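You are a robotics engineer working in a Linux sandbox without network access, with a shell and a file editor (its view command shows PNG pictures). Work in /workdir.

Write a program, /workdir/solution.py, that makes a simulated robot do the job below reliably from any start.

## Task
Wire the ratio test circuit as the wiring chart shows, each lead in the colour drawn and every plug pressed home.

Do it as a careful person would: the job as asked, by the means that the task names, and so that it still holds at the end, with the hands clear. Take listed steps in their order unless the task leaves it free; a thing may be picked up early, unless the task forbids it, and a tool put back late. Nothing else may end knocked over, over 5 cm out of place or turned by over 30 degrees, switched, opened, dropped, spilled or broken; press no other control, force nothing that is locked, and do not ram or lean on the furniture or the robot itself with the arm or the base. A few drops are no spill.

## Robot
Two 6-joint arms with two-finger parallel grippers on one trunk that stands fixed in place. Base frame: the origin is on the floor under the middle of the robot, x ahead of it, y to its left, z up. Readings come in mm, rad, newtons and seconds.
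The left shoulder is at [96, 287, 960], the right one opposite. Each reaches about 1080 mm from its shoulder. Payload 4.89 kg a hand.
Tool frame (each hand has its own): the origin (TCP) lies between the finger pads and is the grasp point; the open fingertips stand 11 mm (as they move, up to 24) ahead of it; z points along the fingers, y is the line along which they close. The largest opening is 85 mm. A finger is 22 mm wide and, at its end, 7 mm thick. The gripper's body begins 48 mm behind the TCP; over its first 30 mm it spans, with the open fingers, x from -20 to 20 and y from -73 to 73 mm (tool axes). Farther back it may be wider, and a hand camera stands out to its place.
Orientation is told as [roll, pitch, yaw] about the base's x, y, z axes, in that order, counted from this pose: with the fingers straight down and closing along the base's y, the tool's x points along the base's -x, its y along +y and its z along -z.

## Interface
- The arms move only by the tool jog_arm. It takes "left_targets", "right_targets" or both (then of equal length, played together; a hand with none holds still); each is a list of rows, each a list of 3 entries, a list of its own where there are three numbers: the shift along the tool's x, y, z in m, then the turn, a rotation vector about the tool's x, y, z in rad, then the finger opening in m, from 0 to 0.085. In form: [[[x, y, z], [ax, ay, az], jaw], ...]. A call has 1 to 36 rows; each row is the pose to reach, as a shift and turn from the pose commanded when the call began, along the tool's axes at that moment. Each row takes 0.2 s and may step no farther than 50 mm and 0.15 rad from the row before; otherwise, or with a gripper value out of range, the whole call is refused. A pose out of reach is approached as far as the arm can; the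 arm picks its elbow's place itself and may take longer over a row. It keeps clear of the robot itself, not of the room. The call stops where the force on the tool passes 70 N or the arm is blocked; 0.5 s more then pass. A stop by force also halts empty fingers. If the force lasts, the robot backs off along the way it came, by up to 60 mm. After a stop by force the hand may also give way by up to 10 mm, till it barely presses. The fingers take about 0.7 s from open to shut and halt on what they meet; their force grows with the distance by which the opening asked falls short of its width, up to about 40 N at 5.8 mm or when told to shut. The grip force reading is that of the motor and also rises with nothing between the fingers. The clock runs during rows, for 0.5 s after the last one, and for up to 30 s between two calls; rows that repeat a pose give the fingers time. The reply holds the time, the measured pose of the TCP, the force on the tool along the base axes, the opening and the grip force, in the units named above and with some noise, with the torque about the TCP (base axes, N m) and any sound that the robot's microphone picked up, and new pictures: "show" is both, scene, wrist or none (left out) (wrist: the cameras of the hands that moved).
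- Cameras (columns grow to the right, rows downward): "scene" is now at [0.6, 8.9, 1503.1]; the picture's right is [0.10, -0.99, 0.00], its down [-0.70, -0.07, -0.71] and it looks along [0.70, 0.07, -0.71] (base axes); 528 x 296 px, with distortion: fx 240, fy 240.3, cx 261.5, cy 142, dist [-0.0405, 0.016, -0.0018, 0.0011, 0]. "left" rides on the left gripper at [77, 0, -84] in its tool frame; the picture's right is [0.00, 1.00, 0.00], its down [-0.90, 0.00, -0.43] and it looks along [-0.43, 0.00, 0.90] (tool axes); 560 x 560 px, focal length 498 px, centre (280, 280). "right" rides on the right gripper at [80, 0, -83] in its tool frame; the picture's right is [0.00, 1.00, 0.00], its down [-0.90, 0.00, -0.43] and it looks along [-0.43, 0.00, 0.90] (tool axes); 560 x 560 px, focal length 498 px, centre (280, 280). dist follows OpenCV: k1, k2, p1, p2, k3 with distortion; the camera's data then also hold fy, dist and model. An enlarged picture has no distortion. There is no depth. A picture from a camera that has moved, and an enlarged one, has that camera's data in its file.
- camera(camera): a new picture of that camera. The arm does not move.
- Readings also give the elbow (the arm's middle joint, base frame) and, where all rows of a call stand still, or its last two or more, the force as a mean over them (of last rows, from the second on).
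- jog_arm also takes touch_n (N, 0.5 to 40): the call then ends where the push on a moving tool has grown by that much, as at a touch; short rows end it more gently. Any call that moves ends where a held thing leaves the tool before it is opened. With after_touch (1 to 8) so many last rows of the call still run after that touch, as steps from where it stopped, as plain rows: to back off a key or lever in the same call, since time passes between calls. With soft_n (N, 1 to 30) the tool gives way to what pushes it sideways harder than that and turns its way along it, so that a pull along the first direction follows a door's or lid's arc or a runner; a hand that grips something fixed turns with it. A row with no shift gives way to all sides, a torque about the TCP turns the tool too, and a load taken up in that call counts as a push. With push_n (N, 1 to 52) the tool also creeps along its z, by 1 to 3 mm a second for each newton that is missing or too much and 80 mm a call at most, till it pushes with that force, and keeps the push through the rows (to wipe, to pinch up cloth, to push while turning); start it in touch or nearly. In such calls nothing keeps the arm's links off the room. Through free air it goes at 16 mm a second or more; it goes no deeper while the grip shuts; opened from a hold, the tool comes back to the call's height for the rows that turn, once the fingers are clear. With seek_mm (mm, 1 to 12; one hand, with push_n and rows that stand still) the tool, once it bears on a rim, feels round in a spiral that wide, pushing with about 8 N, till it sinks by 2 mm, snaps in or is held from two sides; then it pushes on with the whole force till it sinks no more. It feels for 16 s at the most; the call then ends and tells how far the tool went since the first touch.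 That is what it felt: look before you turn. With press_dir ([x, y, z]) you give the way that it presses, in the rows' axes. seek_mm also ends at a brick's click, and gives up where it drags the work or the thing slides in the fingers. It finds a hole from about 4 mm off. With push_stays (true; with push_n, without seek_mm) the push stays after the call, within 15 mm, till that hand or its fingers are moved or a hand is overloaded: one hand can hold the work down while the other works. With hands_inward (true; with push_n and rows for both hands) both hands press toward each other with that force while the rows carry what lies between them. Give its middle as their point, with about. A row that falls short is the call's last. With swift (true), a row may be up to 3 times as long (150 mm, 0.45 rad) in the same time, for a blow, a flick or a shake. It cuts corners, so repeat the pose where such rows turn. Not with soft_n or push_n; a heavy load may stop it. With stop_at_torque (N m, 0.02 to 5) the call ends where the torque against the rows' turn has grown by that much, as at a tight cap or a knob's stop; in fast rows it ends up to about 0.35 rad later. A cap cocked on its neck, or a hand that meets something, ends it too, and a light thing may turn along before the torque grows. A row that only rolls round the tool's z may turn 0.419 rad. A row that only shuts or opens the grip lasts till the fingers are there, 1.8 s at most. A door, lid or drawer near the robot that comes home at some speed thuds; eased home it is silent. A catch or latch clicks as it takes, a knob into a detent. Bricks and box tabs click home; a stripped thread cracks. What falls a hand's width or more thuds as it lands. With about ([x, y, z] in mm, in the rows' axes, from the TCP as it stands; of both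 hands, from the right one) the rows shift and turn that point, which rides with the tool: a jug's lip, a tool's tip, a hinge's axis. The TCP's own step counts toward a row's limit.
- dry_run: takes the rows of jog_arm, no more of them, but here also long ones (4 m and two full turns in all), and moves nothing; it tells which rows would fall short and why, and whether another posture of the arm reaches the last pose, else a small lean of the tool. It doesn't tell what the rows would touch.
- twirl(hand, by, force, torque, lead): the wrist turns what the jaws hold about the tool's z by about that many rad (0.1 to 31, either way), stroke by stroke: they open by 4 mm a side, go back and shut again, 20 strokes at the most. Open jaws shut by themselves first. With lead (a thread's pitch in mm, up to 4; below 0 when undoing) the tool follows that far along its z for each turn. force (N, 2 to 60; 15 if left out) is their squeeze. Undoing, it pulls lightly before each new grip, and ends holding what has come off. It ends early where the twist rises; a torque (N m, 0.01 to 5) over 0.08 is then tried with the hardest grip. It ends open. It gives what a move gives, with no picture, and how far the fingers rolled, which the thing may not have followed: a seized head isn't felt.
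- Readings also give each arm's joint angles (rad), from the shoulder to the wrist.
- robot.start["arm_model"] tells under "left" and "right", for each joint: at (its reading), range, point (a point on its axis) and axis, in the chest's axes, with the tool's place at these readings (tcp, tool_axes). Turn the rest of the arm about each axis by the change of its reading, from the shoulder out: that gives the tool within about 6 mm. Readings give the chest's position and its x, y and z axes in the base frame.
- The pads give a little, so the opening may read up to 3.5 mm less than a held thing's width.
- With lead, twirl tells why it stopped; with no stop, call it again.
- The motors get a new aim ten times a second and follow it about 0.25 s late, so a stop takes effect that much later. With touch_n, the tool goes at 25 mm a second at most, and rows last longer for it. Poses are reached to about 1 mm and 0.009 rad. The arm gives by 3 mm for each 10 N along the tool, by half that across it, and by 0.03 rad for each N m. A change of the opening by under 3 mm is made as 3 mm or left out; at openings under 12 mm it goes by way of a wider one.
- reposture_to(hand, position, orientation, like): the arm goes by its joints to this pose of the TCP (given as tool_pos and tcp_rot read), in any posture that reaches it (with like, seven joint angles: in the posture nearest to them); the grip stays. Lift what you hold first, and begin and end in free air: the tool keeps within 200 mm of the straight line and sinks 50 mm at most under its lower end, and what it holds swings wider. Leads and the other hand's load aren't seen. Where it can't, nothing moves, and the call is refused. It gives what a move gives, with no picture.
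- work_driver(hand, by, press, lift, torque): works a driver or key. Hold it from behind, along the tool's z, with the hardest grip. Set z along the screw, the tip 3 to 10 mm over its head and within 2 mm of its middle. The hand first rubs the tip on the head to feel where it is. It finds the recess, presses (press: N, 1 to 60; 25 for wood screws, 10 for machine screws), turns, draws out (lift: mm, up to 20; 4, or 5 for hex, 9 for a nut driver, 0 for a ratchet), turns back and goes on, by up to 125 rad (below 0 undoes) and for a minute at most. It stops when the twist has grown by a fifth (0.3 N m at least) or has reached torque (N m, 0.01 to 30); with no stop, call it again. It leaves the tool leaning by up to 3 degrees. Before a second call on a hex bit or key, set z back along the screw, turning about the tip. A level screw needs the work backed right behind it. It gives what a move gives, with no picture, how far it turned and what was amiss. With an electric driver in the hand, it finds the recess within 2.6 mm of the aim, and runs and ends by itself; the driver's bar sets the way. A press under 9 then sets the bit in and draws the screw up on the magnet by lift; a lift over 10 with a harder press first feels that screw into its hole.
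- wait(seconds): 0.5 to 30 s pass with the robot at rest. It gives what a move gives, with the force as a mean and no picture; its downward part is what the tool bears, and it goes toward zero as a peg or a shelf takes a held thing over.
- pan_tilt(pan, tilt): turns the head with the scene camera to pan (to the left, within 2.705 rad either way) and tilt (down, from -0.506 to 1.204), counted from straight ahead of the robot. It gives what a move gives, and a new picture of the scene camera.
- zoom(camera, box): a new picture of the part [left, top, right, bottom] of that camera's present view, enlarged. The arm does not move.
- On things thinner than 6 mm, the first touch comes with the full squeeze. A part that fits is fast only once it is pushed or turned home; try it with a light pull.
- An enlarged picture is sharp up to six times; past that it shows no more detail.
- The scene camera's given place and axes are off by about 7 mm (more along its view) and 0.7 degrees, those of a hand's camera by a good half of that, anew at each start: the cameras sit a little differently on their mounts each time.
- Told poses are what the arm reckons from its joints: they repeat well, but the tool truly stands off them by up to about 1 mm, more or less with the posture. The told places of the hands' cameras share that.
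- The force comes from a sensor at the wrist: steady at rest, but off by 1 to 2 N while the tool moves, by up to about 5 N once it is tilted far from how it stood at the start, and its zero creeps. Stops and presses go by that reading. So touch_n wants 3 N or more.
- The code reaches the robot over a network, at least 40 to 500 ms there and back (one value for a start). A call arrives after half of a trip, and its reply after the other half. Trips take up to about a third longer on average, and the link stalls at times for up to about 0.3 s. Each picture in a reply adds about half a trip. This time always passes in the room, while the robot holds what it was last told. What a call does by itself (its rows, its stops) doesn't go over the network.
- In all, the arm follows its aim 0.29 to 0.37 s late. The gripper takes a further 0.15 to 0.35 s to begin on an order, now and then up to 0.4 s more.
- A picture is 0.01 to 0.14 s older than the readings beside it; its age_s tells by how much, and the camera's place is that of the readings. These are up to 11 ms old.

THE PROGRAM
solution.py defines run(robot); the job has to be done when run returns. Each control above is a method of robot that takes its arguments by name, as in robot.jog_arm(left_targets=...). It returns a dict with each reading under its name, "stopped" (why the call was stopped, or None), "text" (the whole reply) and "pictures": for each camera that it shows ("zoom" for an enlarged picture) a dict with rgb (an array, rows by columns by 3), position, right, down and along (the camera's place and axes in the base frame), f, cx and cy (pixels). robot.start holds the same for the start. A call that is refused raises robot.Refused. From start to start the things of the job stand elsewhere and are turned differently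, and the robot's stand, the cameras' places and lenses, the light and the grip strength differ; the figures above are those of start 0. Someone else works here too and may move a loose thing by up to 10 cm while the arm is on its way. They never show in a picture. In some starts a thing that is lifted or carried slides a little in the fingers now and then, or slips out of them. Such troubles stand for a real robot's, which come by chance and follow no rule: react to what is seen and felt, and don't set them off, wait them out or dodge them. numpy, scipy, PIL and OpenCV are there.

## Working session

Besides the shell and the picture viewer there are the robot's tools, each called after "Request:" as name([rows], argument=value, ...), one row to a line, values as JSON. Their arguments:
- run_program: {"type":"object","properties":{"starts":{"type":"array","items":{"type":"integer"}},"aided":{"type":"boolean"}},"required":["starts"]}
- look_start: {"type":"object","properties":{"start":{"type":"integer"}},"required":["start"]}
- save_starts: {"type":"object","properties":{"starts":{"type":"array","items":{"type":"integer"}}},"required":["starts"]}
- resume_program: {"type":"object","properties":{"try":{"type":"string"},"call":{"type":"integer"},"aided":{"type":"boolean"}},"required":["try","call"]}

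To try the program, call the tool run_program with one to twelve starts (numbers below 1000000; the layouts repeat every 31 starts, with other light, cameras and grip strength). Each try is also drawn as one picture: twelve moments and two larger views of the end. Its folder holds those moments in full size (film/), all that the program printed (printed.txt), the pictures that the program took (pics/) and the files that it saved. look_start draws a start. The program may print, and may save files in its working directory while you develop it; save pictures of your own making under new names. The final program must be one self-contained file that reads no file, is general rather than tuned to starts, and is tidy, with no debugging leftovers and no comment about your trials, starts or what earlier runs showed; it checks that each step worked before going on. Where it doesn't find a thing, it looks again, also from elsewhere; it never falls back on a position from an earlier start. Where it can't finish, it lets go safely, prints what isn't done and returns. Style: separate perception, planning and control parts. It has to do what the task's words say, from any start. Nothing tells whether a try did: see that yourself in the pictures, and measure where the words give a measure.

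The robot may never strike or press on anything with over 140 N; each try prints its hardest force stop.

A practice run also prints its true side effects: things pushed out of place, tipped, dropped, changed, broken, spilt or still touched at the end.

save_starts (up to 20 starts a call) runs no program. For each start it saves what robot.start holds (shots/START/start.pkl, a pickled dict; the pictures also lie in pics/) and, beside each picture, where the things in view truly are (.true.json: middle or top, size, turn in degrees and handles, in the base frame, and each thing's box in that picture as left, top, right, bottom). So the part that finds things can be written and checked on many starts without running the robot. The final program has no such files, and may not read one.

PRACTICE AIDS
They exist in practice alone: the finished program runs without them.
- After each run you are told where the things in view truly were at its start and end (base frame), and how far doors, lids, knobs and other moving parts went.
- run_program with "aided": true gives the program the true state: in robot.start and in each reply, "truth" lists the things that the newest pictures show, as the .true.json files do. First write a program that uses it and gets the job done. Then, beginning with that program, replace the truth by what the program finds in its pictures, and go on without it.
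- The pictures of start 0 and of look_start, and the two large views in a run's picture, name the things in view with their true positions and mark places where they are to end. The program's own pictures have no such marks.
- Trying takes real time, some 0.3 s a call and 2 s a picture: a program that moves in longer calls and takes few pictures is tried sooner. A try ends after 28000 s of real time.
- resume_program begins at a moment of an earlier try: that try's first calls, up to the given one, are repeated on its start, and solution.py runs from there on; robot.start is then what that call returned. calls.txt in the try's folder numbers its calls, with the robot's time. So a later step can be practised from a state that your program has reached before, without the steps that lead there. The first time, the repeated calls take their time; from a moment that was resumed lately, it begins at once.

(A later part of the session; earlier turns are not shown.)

```bash
cd /workdir && cat src/40_plan.py
```

```text
# ======================================================================================
# Planning: what to do next
# ======================================================================================

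@dataclass
class Step:
    """One plug to be seated in a socket, or else moved by a shift and a turn of the hand."""
    lead: Lead
    plug: Plug
    hand: str
    grasp: Grasp
    cost: float
    socket: int = None
    shift: np.ndarray = None
    twist: float = 0.0


@dataclass
class Insertion:
    """A socket, the way into it and the hold on the plug that is to go in."""
    place: np.ndarray
    yaw: float
    hold: Hold = field(default_factory=lambda: Hold(np.array([-17.7, 0.0, 23.6]), PLUG_TILT))

    def pose(self, depth):
        """The hand's pose that has the pin this deep in the socket."""
        tip = self.hold.place + PIN_LENGTH * Pose(self.place, 0.0, self.hold.tilt).axes[0]
        pose = Pose(self.place, self.yaw, max(self.hold.tilt, PLUG_TILT - 3 * DEG))
        return pose.placing(tip, self.place + depth * heading(self.yaw))

    def depth(self, pose):
        return (pose.pos - self.pose(0.0).pos) @ heading(self.yaw)


def seating_pose(place, yaw):
    """The hand's pose that holds a plug with its front face at a place in the usual way."""
    return Insertion(place, yaw).pose(PIN_LENGTH)


class Planner:
    """Chooses the next step from the latest layout. Leads near the panels go first, since seated
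    plugs would bar the way to them; a plug that can't be taken as it lies is moved to a free place."""

    def __init__(self, layout, instruments):
        self.layout, self.instruments = layout, instruments
        self.sockets = all_sockets(instruments)
        self.failures = []          # the parts and places of grasps that did not work
        self.boldness = 0           # grows while no step is found: ever more may then lie under the fingers
        self.depth = 200.0          # how far from the panels the bench is known to reach

    def gap(self, points):
        return panel_gap(self.instruments, points)

    def astray(self, points):
        """How far places lie outside the part of the bench where things are set down."""
        y = points[..., 1]
        return np.max([0 * y, self.gap(points) - self.depth, y - self.sockets[0, 1] - 90, self.sockets[-1, 1] - 90 - y], 0)

    def setbacks(self, plugs):
        return sum(np.linalg.norm((spot - plug.middle)[:2]) < 30 for _, spot in self.failures for plug in plugs)

    def grasps(self, view, plug):
        return GraspPlanner(view, plug, self.layout.plugs, self.instruments, self.failures, self.boldness)

    def cord_length(self, lead):
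        spans = [np.linalg.norm(np.subtract(*self.sockets[list(wire.sockets)]))
                 for wire in self.layout.wires if wire.colour == lead.colour]
        return self.layout.lengths.get(lead.colour, max(spans) + 120.0)

    def free_sockets(self, lead):
        """The sockets still open to a lead. Leads not yet begun share the open wires by nearness."""
        if lead.wire is not None:
            return [k for k in lead.wire.sockets if k not in [plug.socket for plug in lead.seated]]
        kin = [other for other in self.layout.leads if other.colour == lead.colour]
        fresh = [other for other in kin if other.wire is None]
        wires = [wire for wire in self.layout.wires
                 if wire.colour == lead.colour and all(wire is not other.wire for other in kin)]
        order = min(itertools.permutations(wires), key=lambda order: sum(
            (self.sockets[list(wire.sockets), 1].mean() - plug.point(-110.0)[1]) ** 2
            for wire, other in zip(order, fresh) for plug in other.plugs))
        return list(order[fresh.index(lead)].sockets)

    def hands_for(self, socket):
        pose = seating_pose(self.sockets[socket], 0.0)
        return [hand for hand in HANDS if reaches(hand, pose) and reaches(hand, pose.shifted(UP * 40))]

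    def next_step(self):
        leads = [lead for lead in self.layout.leads if lead.plugs and len(lead.seated) < 2]
        if not self.layout.seated and not self.failures:
            self.depth = max([self.depth] + [self.gap(plug.middle) - 15 for plug in self.layout.plugs])

        def urgency(lead):
            nearest = min((self.gap(plug.middle) for plug in lead.loose), default=self.depth)
            return nearest - 300 * len(lead.seated) + 150 * max(0, self.setbacks(lead.loose) - 2)

        for lead in self.layout.leads:
            for plug in lead.seated:
                if plug.proud and self.setbacks([plug]) < 4:
                    grasp = Grasp(seating_pose(plug.place, plug.yaw), 23.0, 0.0, "body", plug.middle)
                    hand = max(self.hands_for(plug.socket), key=lambda hand: SIDE[hand] * plug.place[1])
                    return Step(lead, plug, hand, grasp, 0.0, plug.socket)
        for lead in sorted(leads, key=urgency):
            steps = self.seatings(lead)
            if min((step.grasp.cost for step in steps), default=math.inf) >= 12:
                steps += [step for plug in lead.loose for step in self.shiftings(lead, plug, self.cord_of(lead, plug))]
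            if not steps and len(lead.plugs) == 1:
                guess = self.layout.lost_plug(lead, self.cord_length(lead))
                steps = self.shiftings(lead, *guess) if guess else []
            if steps:
                return min(steps, key=lambda step: step.cost)
        return None

    def seatings(self, lead):
        steps = []
        for plug in lead.loose:
            planner = self.grasps(best_view(self.layout.views, plug.middle), plug)
            grasp_by = functools.cache(planner.for_seating)
            for socket in self.free_sockets(lead):
                for hand in self.hands_for(socket):
                    grasp = grasp_by(hand)
                    if grasp:
                        across = max(0.0, -SIDE[hand] * (self.sockets[socket, 1] + plug.place[1]))
                        cost = grasp.cost + 0.005 * across + self.order_cost(lead, plug, socket)
                        steps.append(Step(lead, plug, hand, grasp, cost, socket))
        return steps

    def order_cost(self, lead, plug, socket):
        """What it costs later to begin a lead with this plug and this socket."""
        twin, place = lead.twin(plug), self.sockets[socket]
        if lead.seated or twin is None:
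            return 0.0
        drag = np.linalg.norm(place - (TAIL_END, 0, 0) - twin.tail) - (self.cord_length(lead) - 80)
        barred = sum(self.gap(other.middle) < 110 and abs(other.middle[1] - place[1]) < 65
                     for other in self.layout.plugs if other.socket is None and other is not plug)
        pin_side = self.gap(twin.middle) < 130 and twin.local(place)[0] > -40
        exposed = abs(self.gap(twin.middle) - self.depth / 2) > abs(self.gap(plug.middle) - self.depth / 2)
        return 0.06 * max(drag, 0.0) + 4.0 * barred + 4.0 * pin_side + 3.0 * exposed

    def cord_of(self, lead, plug):
        twin = lead.twin(plug)
        ways = best_view(self.layout.views, plug.middle).trace(plug, [twin] if twin else [], self.cord_length(lead))
        return (ways[twin] if twin and ways[twin][0] < 25 else ways[None])[1]

    def shiftings(self, lead, plug, cord):
        """Ways to move a plug to where it can be taken: by itself, or by its cord."""
        view, arcs = best_view(self.layout.views, plug.middle), arc_lengths(cord)
        planner, steps = self.grasps(view, plug), []
        for hand in HANDS:
            grasps = [planner.for_shifting(hand) if plug in lead.plugs else None]
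            for k in range(4, len(cord) - 3, 2):
                if arcs[k] > self.cord_length(lead) - 120 or len(grasps) > 8:
                    break
                found = view.cord_near(plug.colour, cord[k], math.atan2(*(cord[k + 2] - cord[k - 2])[1::-1]))
                if found and self.gap(found[0]) < self.depth + 15:
                    grasps += filter(None, [planner.for_cord(hand, *found, arcs[k])])
            for grasp in filter(None, grasps):
                steps += filter(None, [self.shifting(lead, plug, hand, grasp, cord[arcs < grasp.arc + 50])])
        return steps

    def clearance(self, plug, cord):
        """A function that tells how far places are from everything but this plug and stretch of its cord."""
        low = np.r_[self.sockets[:, 0].min() - 360, self.sockets[:, 1].min() - 200]
        high = self.sockets[:, :2].max(0) + (0, 200)
        cell = 2.5
        grid = np.dstack([*np.meshgrid(*(np.arange(a, b, cell) for a, b in zip(low, high)), indexing="ij")])
        points = np.dstack([grid, np.full(grid.shape[:2], bench_height(self.instruments) + 4.0)])
        views = self.layout.views
        nearest = np.argmin([np.abs(points[..., 1] - view.view.pos[1]) for view in views], 0)
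        full = (np.choose(nearest, [view.at(sum(view.solid.values()), points) for view in views]) > 0.5).astype(np.uint8)

        def draw(line, width, value):
            cells = np.round((line[:, :2] - low) / cell)[:, ::-1].astype(np.int32)
            cv2.polylines(full, [cells], False, value, round(width / cell))

        draw(cord, 10, 0)
        draw(plug.point(np.array([PIN_LENGTH - 6, -TAIL_END])), 22, 0)
        for other in self.layout.plugs:
            if other is not plug:
                draw(other.point(np.array([0, -TAIL_END])), 13 if other.socket is None else 45, 1)
        distances = ndimage.distance_transform_edt(1 - full) * cell
        return lambda places: ndimage.map_coordinates(distances, np.moveaxis((places[..., :2] - low) / cell, -1, 0),
                                                      order=1, mode="nearest")

    def shifting(self, lead, plug, hand, grasp, cord, least=25.0):
        """The best move with this grasp. A plug follows the hand as one piece with it, or
        trails behind it on a longer stretch of cord."""
        shifts = np.array([far * heading(way * DEG) for far in (*np.arange(least, 120, 15), 130, 150, 175, 200, 230)
                           for way in range(0, 360, 15)])
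        twists = np.zeros(len(shifts))
        if grasp.part != "cord":
            shifts, twists = np.tile(shifts, (5, 1)), np.repeat(np.array([0, 40, -40, 80, -80]) * DEG, len(shifts))
        ends = grasp.place + shifts
        if grasp.arc < 45:
            offset = (plug.middle - grasp.place)[None, :2]
            middles, yaws = laid_out(offset, ends, twists)[:, 0], plug.yaw + twists
        else:
            middles, link = np.tile(plug.middle, (len(ends), 1)), 0.95 * grasp.arc + TAIL_END - BODY_LENGTH / 2
            for share in np.linspace(0.05, 1, 20):
                away = (middles - grasp.place - share * shifts) * (1, 1, 0)
                middles -= away * np.maximum(1 - link / np.linalg.norm(away, axis=1), 0)[:, None]
            turned = np.minimum(np.linalg.norm(middles - plug.middle, axis=1) / 40, 1)
            yaws = plug.yaw + turned * wrap(np.arctan2(away[:, 1], away[:, 0]) - plug.yaw)
        clearance = self.clearance(plug, cord)
        room = clearance(laid_out(patch((-16, 16), (0, 0), 8), middles, yaws)).min(1)
        gaps, travel = self.gap(middles), np.linalg.norm(shifts, axis=1)
        costs = (0.9 * np.maximum(22 - room, 0) + 0.12 * np.maximum(40 - room, 0)
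                 + 0.4 * np.maximum(12 - clearance(ends), 0)
                 + 0.5 * np.maximum(45 + 30 * np.abs(np.sin(yaws)) - gaps, 0) + 0.03 * np.maximum(100 - gaps, 0)
                 + 0.025 * travel + 1.5 * np.abs(twists) + 4.0 * (np.abs(wrap(yaws)) > 125 * DEG)
                 + 20.0 * (np.linalg.norm(middles - plug.middle, axis=1) < least - 1))
        costs += 0.1 * self.astray(middles)
        inside = ((self.gap(ends) < self.depth) & (self.gap(ends) > 50)
                  & (self.astray(middles) <= max(0.0, self.astray(plug.middle) - 50)))
        twin = lead.twin(plug)
        if twin is not None:
            spare = self.cord_length(lead) - grasp.arc - np.linalg.norm(ends - twin.tail, axis=1)
            costs += 0.05 * np.maximum(60 - spare, 0)
            if twin.socket is not None:
                inside &= spare > 35
        hands = {h for socket in self.free_sockets(lead) for h in self.hands_for(socket)}
        for k in sorted(np.nonzero(inside)[0], key=lambda k: costs[k])[:150]:
            pose = moved_pose(grasp, shifts[k], twists[k])
            again = seating_pose(middles[k] + 16 * heading(yaws[k]), yaws[k])
            if (reaches(hand, pose) and abs(reachable_yaw(hand, pose) - reachable_yaw(hand, grasp.pose)) < math.pi
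                    and any(reaches(h, again) for h in hands)
                    and clear_of(pose.to_base(hand_points(grasp.opening)), self.instruments, self.layout.seated)):
                doubt = 0.0 if grasp.part != "cord" else 2.0 + 0.02 * grasp.arc
                across = max(0.0, -SIDE[hand] * grasp.place[1])
                return Step(lead, plug, hand, grasp, 8.0 + grasp.cost + doubt + 0.01 * across + costs[k],
                            None, shifts[k], twists[k])
        return None


def moved_pose(grasp, shift, twist):
    """The hand's pose after a shift of the place that it holds and a turn about the upright there."""
    pose = grasp.pose
    return Pose(grasp.place + shift + turn(2, twist) @ (pose.pos - grasp.place), pose.yaw + twist, pose.tilt, pose.roll)
```

```bash
cd /workdir && cat src/35_grasp.py
```

```text
# ======================================================================================
# Planning: how to take hold of a plug or a cord
# ======================================================================================

PLUG_TILT = 10 * DEG                # leaning back this far, the hand's body stays off the panel
INSTRUMENT_HEIGHT = 120.0           # at the panels, at most
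LOW_TIPS, HIGH_TIPS = 1.3, 4.4      # fingertips over the bench; high ones clear a cord that lies flat


def finger_length(opening):
    """How far the fingertips stand ahead of the TCP."""
    return float(np.interp(opening, (0, 13, 26, 50, 85), (24.3, 24.2, 23.75, 21.0, 11.0)))


@functools.lru_cache(maxsize=None)
def hand_points(opening):
    """Points on the outside of the hand at a small opening, in the tool frame."""
    inner, tip = opening / 2, finger_length(opening)
    blocks = (((-11, 11), (inner, inner + 7), (tip - 6, tip), 4),       # fingertip
              ((-10, 10), (inner + 7, inner + 13), (0, tip - 8), 5),    # finger
              ((-19, 19), (inner, inner + 27), (-14, -3), 9),           # its joint
              ((-19, 19), (inner + 27, 53), (-36, -30), 9),             # link
              ((-19, 19), (0, 66), (-62, -52), 12),                     # knuckle
              ((-38, 38), (0, 25), (-130, -78), 25),                    # wrist
              ((-55, 0), (0, 25), (-123, -85), 25),
              ((50, 100), (0, 20), (-115, -75), 20))                    # camera
    points = np.vstack([np.column_stack([flat, np.full(len(flat), z)])
                        for xs, ys, zs, step in blocks for flat in [patch(xs, ys, step)] for z in zs])
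    return np.vstack([points, points * (1, -1, 1)])


def clear_of(points, instruments, plugs, margin=3.0):
    """Whether a hand with these points can come down from above past the instruments and plugs."""
    low = points[points[:, 2] < bench_height(instruments) + INSTRUMENT_HEIGHT]
    if len(low) and panel_gap(instruments, low).min() < margin:
        return False
    for plug in plugs:
        if np.linalg.norm((plug.middle - points.mean(0))[:2]) > 140:
            continue
        x, y, z = plug.local(low).T
        half = np.where((x < 0) & (x > -BODY_LENGTH), BODY_HALF, np.where(x > 0, 2.0, 4.0))
        room = 0.5 if plug.socket is None else margin
        if np.any((x < PIN_LENGTH + room) & (x > -TAIL_END - room) & (np.abs(y) < half + room) & (z < half + room)):
            return False
    return True


def pose_over(place, yaw, tilt, roll, opening, tips):
    """The pose whose tool axis runs through a place, with the hand's lowest point at the height tips."""
    pose = Pose(place, yaw, tilt, roll)
    axis = pose.axes[:, 2]
    return pose.shifted(axis * (tips - pose.to_base(hand_points(opening))[:, 2].min()) / axis[2])


@dataclass
class Grasp:
    pose: Pose
    opening: float
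    cost: float
    part: str                       # "body", "end" (the pin or the strain relief) or "cord"
    place: np.ndarray               # where on the lead it takes hold
    slide: np.ndarray = field(default_factory=lambda: np.zeros(3))      # out from under things, before lifting
    arc: float = 0.0                # length of cord between the fingers and the plug


class GraspPlanner:
    """Tries out ways to take one plug, or its cord, among what lies round it in a picture."""

    def __init__(self, view, plug, plugs, instruments, failures, boldness):
        self.view, self.plug, self.instruments, self.failures = view, plug, instruments, failures
        self.leeway = 1.0 + 2.0 * boldness ** 2
        self.others = [other for other in plugs if other is not plug]
        self.things = np.minimum(sum(view.solid.values()), 1.0)
        view.blank(self.things, body_corners(plug, 1.5), 0.0)
        view.blank(self.things, plug.point(*patch((-TAIL_END - 12, PIN_LENGTH), (-5, 5), 99).T), 0.0)
        self.covered = self._covered() if boldness < 3 else np.zeros(0)
        # Neighbours, with as much of their cords as is still off the bench.
        self.near = np.vstack([np.zeros((0, 3))] + [other.point(np.arange(-TAIL_END - 25, PIN_LENGTH, 2.0))
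                                                    for other in self.others if other.socket is None and boldness < 2])

    def _covered(self):
        """The places along the plug where a cord or a seated plug is above it."""
        view, plug = self.view, self.plug
        xs = np.arange(-TAIL_END - 10, PIN_LENGTH + 1, 1.0)
        on_body = (xs > -BODY_LENGTH) & (xs < 0)
        foreign = sum(share for colour, share in view.solid.items() if colour != plug.colour)
        coloured = sum(share for colour, share in view.solid.items() if colour not in (plug.colour, "black"))
        top = UP * np.where(on_body, BODY_HALF, 2.0)[:, None]
        seen = np.where(xs < -1, view.at(foreign, plug.point(xs) + top), view.at(coloured, plug.point(xs) + top)) > 0.5
        for colour, where in ((plug.colour, xs < PIN_LENGTH), ("black", xs >= -1)):
            beside = [ndimage.maximum_filter1d(view.at(view.solid[colour] * self.things, plug.point(xs, side) + top), 11)
                      for side in (-10.5, 10.5)]
            seen |= where & (np.minimum(*beside) > 0.5)
        for other in self.others:
            if other.socket is not None:
                x, y, _ = other.local(plug.point(xs)).T
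                seen |= (x > -TAIL_END - 8) & (np.abs(y) < 2 * BODY_HALF + 2)
        return xs[seen]

    def clutter(self, pose, opening, half):
        """The area of cords and other things under the fingertips and between them and what they take."""
        shape = both_sides(patch((-12, 12), (min(half, opening / 2), opening / 2 + 8), 1.5))
        points = pose.to_base(np.column_stack([shape, np.full(len(shape), finger_length(opening))]))
        points[:, 2] = self.view.height + 4.0
        return float(self.view.at(self.things, points).mean() * np.prod(np.ptp(shape[:len(shape) // 2], axis=0)) * 2)

    def fits(self, pose, opening):
        x, y, _ = np.abs((self.near - pose.pos) @ pose.axes).T
        return (not np.any((x < 11.5) & (y < opening / 2 + 7))
                and clear_of(pose.to_base(hand_points(opening)), self.instruments, self.others))

    def _tried(self, part, place):
        return 8.0 * sum(kind == part and np.linalg.norm((place - spot)[:2]) < 9 for kind, spot in self.failures)

    def _best(self, options, hand):
        """The cheapest of these ways to take the plug itself that the hand can make."""
        plug, best = self.plug, None
        crossed = np.any((self.covered > -TAIL_END) & (self.covered < 2))
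        for cost, along, across, skew, tilt, roll, opening, tips in sorted(options):
            if best and cost >= best.cost:
                break
            if np.any(np.abs(self.covered - along) < 13.5):
                continue
            place = plug.point(along, across)
            pose = pose_over(place, wrap(plug.yaw + skew), tilt, roll, opening, self.view.height + tips)
            part = "body" if -BODY_LENGTH - 8 < along < 8 else "end"
            area = self.clutter(pose, opening, 4.0)
            if area > self.leeway * (8 if tips < HIGH_TIPS else 20 if crossed else 150):
                continue
            cost += 0.03 * area + self._tried(part, place)
            if (best and cost >= best.cost) or not reaches(hand, pose) or not self.fits(pose, opening):
                continue
            slide = self._slide(along)
            if self.fits(pose.shifted(slide + UP * 3), 2 * BODY_HALF):
                best = Grasp(pose, opening, cost + 0.05 * np.linalg.norm(slide), part, place, slide)
        return best

    def _slide(self, along):
        ahead = self.covered[self.covered > along]
        return -heading(self.plug.yaw) * (PIN_LENGTH + 6 - ahead.min()) if len(ahead) else np.zeros(3)

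    def for_seating(self, hand):
        """A grasp of the plug's body from which it can go straight into a socket."""
        ways = [(0.0, 24.0, 0.0, 0, 0), (1.0, 20.0, 0.0, 0, 0), (2.5, 17.5, 0.0, 0, 0)]
        for sign in (1, -1):
            ways += [(2.0, 20.0, 2.0 * sign, 0, 0), (2.5, 24.0, 4.0 * sign, 0, 0),
                     (2.0, 24.0, 0.0, 10 * sign, 0), (3.5, 27.0, 0.0, 19 * sign, 0),
                     (2.0, 20.0, 0.0, 0, 6 * sign), (3.5, 19.0, 0.0, 0, 12 * sign), (4.5, 22.0, 0.0, 10 * sign, 12),
                     (4.5, 22.0, 0.0, 10 * sign, -12)]
        return self._best([(cost + extra + 2.0 * (tips == HIGH_TIPS), along, across, skew * DEG, PLUG_TILT, roll * DEG,
                            opening, tips)
                           for cost, opening, across, skew, roll in ways
                           for along, extra in ((-18.0, 0.0), (-15.5, 1.0), (-21.0, 0.7), (-24.0, 2.5))
                           for tips in (LOW_TIPS, HIGH_TIPS) if tips == LOW_TIPS or roll == 0], hand)

    def for_shifting(self, hand):
        """Any hold on the plug that is good enough to move it."""
        options = []
        for back, turned in ((0.0, 0.0), (math.pi, 1.0)):
            for along, extra in ((-16.0, 0.0), (-9.0, 0.7), (-23.0, 0.7), (-2.0, 2.0), (-30.0, 2.0),
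                                 (13.0, 3.0), (-45.0, 3.0)):
                ways = [(0.0, 22.0, 0.0, 0, LOW_TIPS), (1.5, 17.5, 0.0, 0, LOW_TIPS),
                        (1.5, 22.0, 0.0, 0, HIGH_TIPS), (3.0, 17.5, 0.0, 0, HIGH_TIPS)]
                if extra < 1:
                    ways += [(abs(roll) / 5, 17.5, 0.0, roll, 0.3) for roll in (10, -10, 15, -15, 19, -19, 22, -22)]
                if extra > 2:
                    ways += [(3.5, 12.0, across, 0, HIGH_TIPS) for across in (0.0, 1.5, -1.5)]
                options += [(turned + extra + cost + tilt / 5, along, across, back, tilt * DEG, roll * DEG, opening, tips)
                            for cost, opening, across, roll, tips in ways for tilt in (0, 10) if tilt == 0 or roll == 0]
        return self._best(options, hand)

    def for_cord(self, hand, place, yaw, arc):
        """A pinch of the cord where it lies on the bench at that place and in that direction."""
        best = None
        for back, opening, tilt in itertools.product((0.0, math.pi), (16.0, 12.0), (4, 12, 22)):
            pose = pose_over(place, wrap(yaw + back), tilt * DEG, 0.0, opening, self.view.height)
            cost = tilt / 8 + (16 - opening) / 4 + abs(pose.yaw) + self._tried("cord", place)
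            if best and cost >= best.cost:
                continue
            area = self.clutter(pose, opening, 6.0)
            if area < self.leeway * 10 and reaches(hand, pose) and self.fits(pose, opening):
                best = Grasp(pose, opening, cost + 0.2 * area, "cord", place, arc=arc)
        return best
```

```bash
cd /workdir && cat src/20_leads.py
```

```text
# ======================================================================================
# Perception: plugs and cords on the bench
# ======================================================================================

@dataclass(eq=False)
class Plug:
    colour: str
    place: np.ndarray
    yaw: float
    score: float = 1.0
    socket: int = None              # where it is seated
    picture: np.ndarray = None      # how it looked just after it was pressed home
    proud: float = 0.0              # how far it has come out since

    def point(self, along, across=0.0):
        """A place given along the pin from the front face, and to the left of that."""
        return (self.place + np.multiply.outer(along, heading(self.yaw))
                + np.multiply.outer(across, heading(self.yaw + math.pi / 2)))

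    def local(self, points):
        return (points - self.place) @ turn(2, self.yaw)

    @property
    def middle(self):
        return self.point(-BODY_LENGTH / 2)

    @property
    def tail(self):
        return self.point(-TAIL_END)


def patch(xs, ys, step=2.0):
    """Points that fill a rectangle evenly."""
    xs, ys = (np.linspace(*span, max(2, round(abs(span[1] - span[0]) / step) + 1)) for span in (xs, ys))
    return np.array(list(itertools.product(xs, ys)))


def both_sides(points):
    return np.vstack([points, points * (1, -1)])


def laid_out(shape, places, yaws):
    """A flat shape (points x 2) put at each of the places with each of their yaws."""
    c, s = np.cos(yaws)[:, None], np.sin(yaws)[:, None]
    x, y = shape.T
    return places[:, None] + np.stack([c * x - s * y, s * x + c * y, 0 * c * x], -1)


# Seen from above, from the body's middle: where a plug's colour is (+) and is not (-), and how much that counts.
PLUG_PATTERN = (
    (patch((-14, -6), (-4.5, 4.5), 3), 0.34), (patch((-4, 4), (-4.5, 4.5), 3), 0.33),
    (patch((6, 14), (-4.5, 4.5), 3), 0.33),
    (patch((-23, -18), (-1.8, 1.8)), 0.2), (patch((-33, -26), (-0.7, 0.7)), 0.15),
    (both_sides(patch((-14, 14), (8.7, 10.2), 3)), -0.45), (patch((18, 23), (-5, 5)), -0.35),
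    (both_sides(patch((-25, -19), (6, 8))), -0.2),
)
PLUG_FULL_SCORE = sum(weight for _, weight in PLUG_PATTERN if weight > 0)
# Two cords side by side may be as wide as a plug, but lack its closed rim.
PLUG_RIM = (patch((-13, 13), (4.3, 5.0)), patch((-13, 13), (-5.0, -4.3)),
            patch((13.2, 14.2), (-4, 4), 1), patch((-15.5, -14.5), (-4, 4), 1))


class BenchView:
    """What one picture from above shows of the bench in front of the instruments."""

    def __init__(self, view, instruments, last_row):
        self.view = view
        self.height = bench_height(instruments)
        self.scale = view.f / (view.pos[2] - self.height)
        rows, columns = np.indices((last_row, view.rgb.shape[1]))
        spots = view.on_plane(np.dstack([columns, rows]), UP * self.height)
        self.known = (panel_gap(instruments, spots) > 1.0).astype(np.float32)
        rgb = view.rgb[:last_row]
        shares = colour_shares(balanced(rgb, rgb[self.known > 0]), int(40 * self.scale) | 1)
        self.all_shares = shares
        self.shares = {colour: share * self.known for colour, share in shares.items()}
        self.taken = np.minimum(sum(self.shares.values()), 1.0)
        # Contact shadows pass for a little black, so only deep black counts as a thing in the way.
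        self.solid = {**self.shares, "black": np.clip((self.shares["black"] - 0.6) / 0.3, 0, 1)}

    def at(self, image, points):
        """A map's values at places (any shape x 3)."""
        pixels = self.view.project(points).reshape(-1, 2)
        padded = np.pad(pixels, ((0, -len(pixels) % 1024), (0, 0))).reshape(-1, 1024, 2)
        return sample(image, padded).ravel()[:len(pixels)].reshape(np.shape(points)[:-1])

    def shows(self, points):
        pixels = self.view.project(points)
        return bool(np.all(self.view.shows(pixels, 2) & (pixels[..., 1] < len(self.known) - 2)))

    def lowered(self, points, height):
        """Where raised points seem to be, if they are taken to lie at that height above the bench."""
        return self.view.on_plane(self.view.project(points), UP * (self.height + height))

    def blank(self, image, corners, value):
        cv2.fillConvexPoly(image, cv2.convexHull(np.round(self.view.project(corners)).astype(np.int32)), value)

    def plugs(self, colour, seated, least=0.55):
        """The loose plugs of a colour, the clearest first."""
        own = self.shares[colour].copy()
        for plug in seated:
            self.blank(own, body_corners(plug, 2.0), 0.0)
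        # Glare leaves only a faint tint on a plug's top, within a rim of full colour.
        closed = cv2.morphologyEx(own, cv2.MORPH_CLOSE, np.ones((round(10 * self.scale) | 1,) * 2, np.uint8))
        own = np.minimum(closed, 3.0 * own + 0.4 * (colour == "black"))
        crossed = np.maximum(own, 0.65 * np.minimum(sum(self.shares[c] for c in HUES), 1.0))
        filled = np.maximum(crossed, 0.5 * self.taken)
        thick = cv2.blur(own, (round(9 * self.scale),) * 2) > 0.58
        stride = max(1, round(3 * self.scale))
        seeds = self.view.on_plane(np.argwhere(thick[::stride, ::stride])[:, ::-1] * stride,
                                   UP * (self.height + 1.3 * BODY_HALF))

        def scores(places, yaws):
            return sum(weight * self.at(filled if weight > 0 else own, laid_out(shape, places, yaws)).mean(1)
                       for shape, weight in PLUG_PATTERN) / PLUG_FULL_SCORE

        if not len(seeds):
            return []
        turns = np.arange(0, 360, 15) * DEG
        places, yaws = np.repeat(seeds, len(turns), 0), np.tile(turns, len(seeds))
        rough = scores(places, yaws)
        steps = np.array(list(itertools.product((-1, 0, 1), repeat=3)))
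        found = []
        while rough.max() > least - 0.12:
            tries = []
            for back in (0.0, math.pi):
                place, yaw = places[rough.argmax()], yaws[rough.argmax()] + back
                for size in (2.0, 2.0, 1.0, 1.0, 0.5, 0.5):
                    near = place + size * steps * (1, 1, 0), yaw + 3 * DEG * size * steps[:, 2]
                    values = scores(*near)
                    place, yaw = (v[values.argmax()] for v in near)
                rim = min(self.at(crossed, laid_out(shape, place[None], yaw[None])).mean() for shape in PLUG_RIM)
                tries.append(Plug(colour, place + heading(yaw) * BODY_LENGTH / 2, wrap(yaw),
                                  values.max() - 0.6 * max(0.0, 0.85 - rim)))
            plug = max(tries, key=lambda p: p.score)
            plug.place[2] = self.height + BODY_HALF
            rough[rough.argmax()] = 0
            if plug.score > least and not any(overlap(plug, other) for other in found):
                found.append(plug)
                rough[np.all(np.abs(plug.local(places) + (BODY_LENGTH / 2, 0, 0))[:, :2] < (22, 8), 1)] = 0
        whole = [p for p in found if self.shows(p.point(np.array([-TAIL_END - 5, 4.0])))]
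        return sorted(whole, key=lambda p: -p.score)

    def seated_share(self, plug):
        """How much of a seated plug's place shows its colour."""
        top = plug.point(*patch((-28, -10), (-3, 3)).T) + UP * 4.0
        return float(self.at(np.maximum(self.all_shares[plug.colour], 0.4 * self.taken), top).mean())

    def rear_picture(self, plug, out=0.0):
        """The rear half of a seated plug, supposing that it has come out by so much."""
        along, across = np.meshgrid(np.arange(-TAIL_END - 4, -18.0, 0.5), np.arange(-8, 8.1, 1.0))
        rgb = np.sqrt(sample(self.view.rgb, self.view.project(plug.point(along - out, across))) + 8.0)
        return rgb / rgb.mean()

    def come_out(self, plug):
        """How far a seated plug has moved out of its socket since its picture was taken."""
        outs = np.r_[0.0, np.arange(2.0, 14.0, 0.5)]
        errors = [np.abs(self.rear_picture(plug, out) - plug.picture).mean() for out in outs]
        return float(outs[np.argmin(errors)]) if min(errors) < 0.75 * errors[0] else 0.0

    def cord_near(self, colour, place, yaw):
        """The place and direction of a cord of that colour close to the given ones, or None."""
        sides, turns = (v.ravel() for v in np.meshgrid(np.linspace(-7, 7, 29), np.linspace(-0.35, 0.35, 11)))
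        places = place + np.outer(sides, heading(yaw + math.pi / 2))
        fits = self.at(self.shares[colour], laid_out(patch((-9, 9), (-1.8, 1.8), 1.2), places, yaw + turns)).mean(1)
        best = np.argmax(fits - 0.01 * np.abs(sides))
        return (places[best], yaw + turns[best]) if fits[best] > 0.55 else None

    def trace(self, plug, others, length=None):
        """Follows a plug's cord, of that length if known. Gives, for each other plug, the cost
        of the best way there and its points; under None, the best way that need not end at a plug."""
        step, turns = 5.0, np.array([0, 0.09, -0.09, 0.2, -0.2, 0.36, -0.36])
        own = cv2.GaussianBlur(self.shares[plug.colour], (0, 0), self.scale) / 0.8
        for other in (plug, *others):
            self.blank(own, body_corners(other, 0.5), 0.0)
        support = np.maximum(np.minimum(own, 1), 0.55 * cv2.GaussianBlur(self.taken, (0, 0), self.scale))
        support = np.where(self.known > 0, support, 0.45).astype(np.float32) - 0.45
        tails = [self.lowered(p.tail, 3.0) for p in (plug, *others)]
        places = tails[0] + np.outer(np.repeat([-2, 0, 2], 3), heading(plug.yaw + math.pi / 2))
        yaws, costs = plug.yaw + math.pi + np.tile([-0.15, 0, 0.15], 3), np.zeros(9)
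        history, ends = [], {}
        for count in range(1, round((length + 50 if length else 800) / step) + 1):
            parents = np.repeat(np.arange(len(costs)), len(turns))
            bends = np.tile(turns, len(costs))
            yaws = yaws[parents] + bends
            ahead = laid_out(np.array([[step / 2, 0], [step, 0]]), places[parents], yaws)
            costs = costs[parents] + (0.55 - self.at(support, ahead).mean(1)) ** 2 * 2 + 3.0 * bends ** 2
            order = np.argsort(costs)
            cells = np.round(np.column_stack([ahead[order, 1, :2] / 1.5, yaws[order] / 0.14])).astype(np.int64)
            order = order[np.sort(np.unique(cells @ (1 << 40, 1 << 20, 1), return_index=True)[1])[:500]]
            places, yaws, costs = ahead[order, 1], yaws[order], costs[order]
            history.append((places, parents[order]))
            for other, tail in zip(others, tails[1:]):
                total = costs + (np.linalg.norm(places - tail, axis=1) / 4) ** 2 + (wrap(yaws - other.yaw) / 0.4) ** 2
                if length:
                    total += min(((count * step - length) / 22) ** 2, 25)
                if count * step > 150 and total.min() < ends.get(other, (math.inf,))[0]:
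                    ends[other] = (total.min(), count, total.argmin())
            if costs[0] - 0.6 * count < ends.get(None, (math.inf,))[0]:
                ends[None] = (costs[0] - 0.6 * count, count, 0)

        def way(count, index):
            points = []
            for places, parents in history[count - 1::-1]:
                points.append(places[index])
                index = parents[index]
            return np.array([tails[0]] + points[::-1])

        return {other: (cost, way(count, index)) for other, (cost, count, index) in ends.items()}


def bench_height(instruments):
    return float(np.mean([i.centre[2] for i in instruments])) - SOCKET_HEIGHT


def panel_gap(instruments, points):
    """How far places lie in front of the nearest instrument's panel."""
    nearest = np.abs(points[..., 1, None] - all_sockets(instruments)[:, 1]).argmin(-1)
    owner = np.repeat(np.arange(len(instruments)), [i.count for i in instruments])[nearest]
    return -np.choose(owner, [i.to_local(points)[..., 0] for i in instruments])


def body_corners(plug, margin=0.0):
    half = (-BODY_HALF - margin, BODY_HALF + margin)
    return plug.place + box_corners((-BODY_LENGTH - margin, margin), half, half) @ turn(2, plug.yaw).T


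def overlap(plug, other):
    """Whether two plugs as seen would share much of their bodies."""
    inside = np.abs(other.local(plug.point(np.linspace(-30, -2, 8)))[:, :2] + (BODY_LENGTH / 2 + 3, 0))
    return np.all(inside < (BODY_LENGTH / 2 + 3, 1.4 * BODY_HALF), 1).sum() >= 3


def best_view(views, place):
    return min(views, key=lambda v: np.linalg.norm((v.view.pos - place)[:2]))


@dataclass(eq=False)
class Lead:
    colour: str
    plugs: list = field(default_factory=list)       # those of its two plugs whose places are known
    wire: Wire = None                               # settled once a plug is seated

    @property
    def seated(self):
        return [plug for plug in self.plugs if plug.socket is not None]

    @property
    def loose(self):
        return [plug for plug in self.plugs if plug.socket is None]

    def twin(self, plug):
        return next((other for other in self.plugs if other is not plug), None)


class Layout:
    """Where the plugs are and which two belong to one lead, kept up from look to look."""
    NO_WAY = 45.0                   # the cost of a pair whose cord can't be followed

    def __init__(self, wires):
        self.wires = wires
        self.leads = [Lead(wire.colour) for wire in wires]
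        self.lengths = {}
        self.certainty = {colour: 0.0 for colour in COLOURS}
        self.views = []

    @property
    def plugs(self):
        return [plug for lead in self.leads for plug in lead.plugs]

    @property
    def seated(self):
        return [plug for lead in self.leads for plug in lead.seated]

    @property
    def all_found(self):
        return len(self.plugs) == 2 * len(self.wires)

    @property
    def wired(self):
        return sum(not plug.proud for plug in self.seated) == 2 * len(self.wires)

    def update(self, views, doubtful=False):
        """Takes in new pictures, the first two from the usual viewpoints; doubtful lets poorer matches pass for plugs."""
        self.views = views
        for lead in self.leads:
            for plug in lead.seated:
                if max(view.seated_share(plug) for view in views) < 0.25:
                    lead.plugs.remove(plug)
                else:
                    view = best_view(views[:2], plug.place)
                    plug.picture = view.rear_picture(plug) if plug.picture is None else plug.picture
                    plug.proud = view.come_out(plug)
            if not lead.seated:
                lead.wire = None
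        for colour in {lead.colour for lead in self.leads}:
            leads = [lead for lead in self.leads if lead.colour == colour]
            missing = sum(2 - len(lead.seated) for lead in leads)
            if missing:
                self._pair(leads, self._loose_plugs(colour, 0.56 if doubtful else 0.68)[:missing])

    def lost_plug(self, lead, length):
        """A guess at a lead's unseen plug, straight on from where its cord is last seen, and the cord from there."""
        known = lead.plugs[0]
        ways = [view.trace(known, [], length)[None] for view in self.views if view.shows(known.tail)]
        seen = min(ways, key=lambda way: way[0], default=(0, []))[1]
        if len(seen) < 10:
            return None
        onward = unit(seen[-1] - seen[-4])
        cord = np.vstack([seen, seen[-1] + np.outer(np.arange(5, length, 5), onward)])
        cord = cord[arc_lengths(cord) <= length][::-1]
        return Plug(lead.colour, cord[0] + TAIL_END * onward, math.atan2(onward[1], onward[0]), 0.0), cord

    def _loose_plugs(self, colour, least):
        ranked = [(plug.score - 0.2 * (view is not best_view(self.views, plug.middle)), plug)
                  for view in self.views for plug in view.plugs(colour, self.seated, least)]
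        found = []
        for _, plug in sorted(ranked, key=lambda entry: -entry[0]):
            if not any(overlap(plug, other) for other in found):
                found.append(plug)
        return found

    def _cord_costs(self, colour, ends):
        """For each two plugs, how badly the pictures support a cord between them."""
        costs, measured = {}, []
        for k, plug in enumerate(ends[:-1]):
            for view in self.views:
                if not view.shows(plug.tail):
                    continue
                ways = view.trace(plug, [end for end in ends if end is not plug], self.lengths.get(colour))
                for other in ends[k + 1:]:
                    cost, points = ways[other]
                    costs[plug, other] = costs[other, plug] = min(cost, costs.get((plug, other), self.NO_WAY))
                    if cost < 15:
                        measured.append((cost, arc_lengths(points)[-1]))
        if measured and colour not in self.lengths:
            self.lengths[colour] = min(measured)[1]
        return costs

    def _pair(self, leads, found):
        """Shares the loose plugs out among the leads of a colour: by their cords, and by where
        each lead's plugs lay before."""
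        colour = leads[0].colour
        ends = found + [plug for lead in leads for plug in lead.seated]
        if colour not in self.lengths:
            self._cord_costs(colour, ends)
        costs = self._cord_costs(colour, ends) if len(leads) > 1 else {}
        memory = np.clip(self.certainty[colour] / 2, 3.0, 25.0)

        def moved(plug, lead):
            gaps = [np.linalg.norm(plug.middle - old.middle) for old in lead.loose]
            return min(min(gaps, default=math.inf) / 30.0, 1.0) if lead.plugs else 0.0

        options = {}
        slots = [lead for lead in leads for _ in range(2 - len(lead.seated))]
        for owners in itertools.permutations(slots, len(found)):
            plugs = [lead.seated + [p for p, owner in zip(found, owners) if owner is lead] for lead in leads]
            cost = (sum(costs.get(tuple(pair), self.NO_WAY) for pair in plugs)
                    + memory * sum(moved(p, owner) for p, owner in zip(found, owners)))
            key = frozenset(frozenset(pair) for pair in plugs)
            options[key] = min(options.get(key, (math.inf,)), (cost, plugs), key=lambda option: option[0])
        best, *others = sorted(options.values(), key=lambda option: option[0])
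        self.certainty[colour] = others[0][0] - best[0] if others else 2 * self.NO_WAY
        for lead, plugs in zip(leads, best[1]):
            lead.plugs = plugs
```

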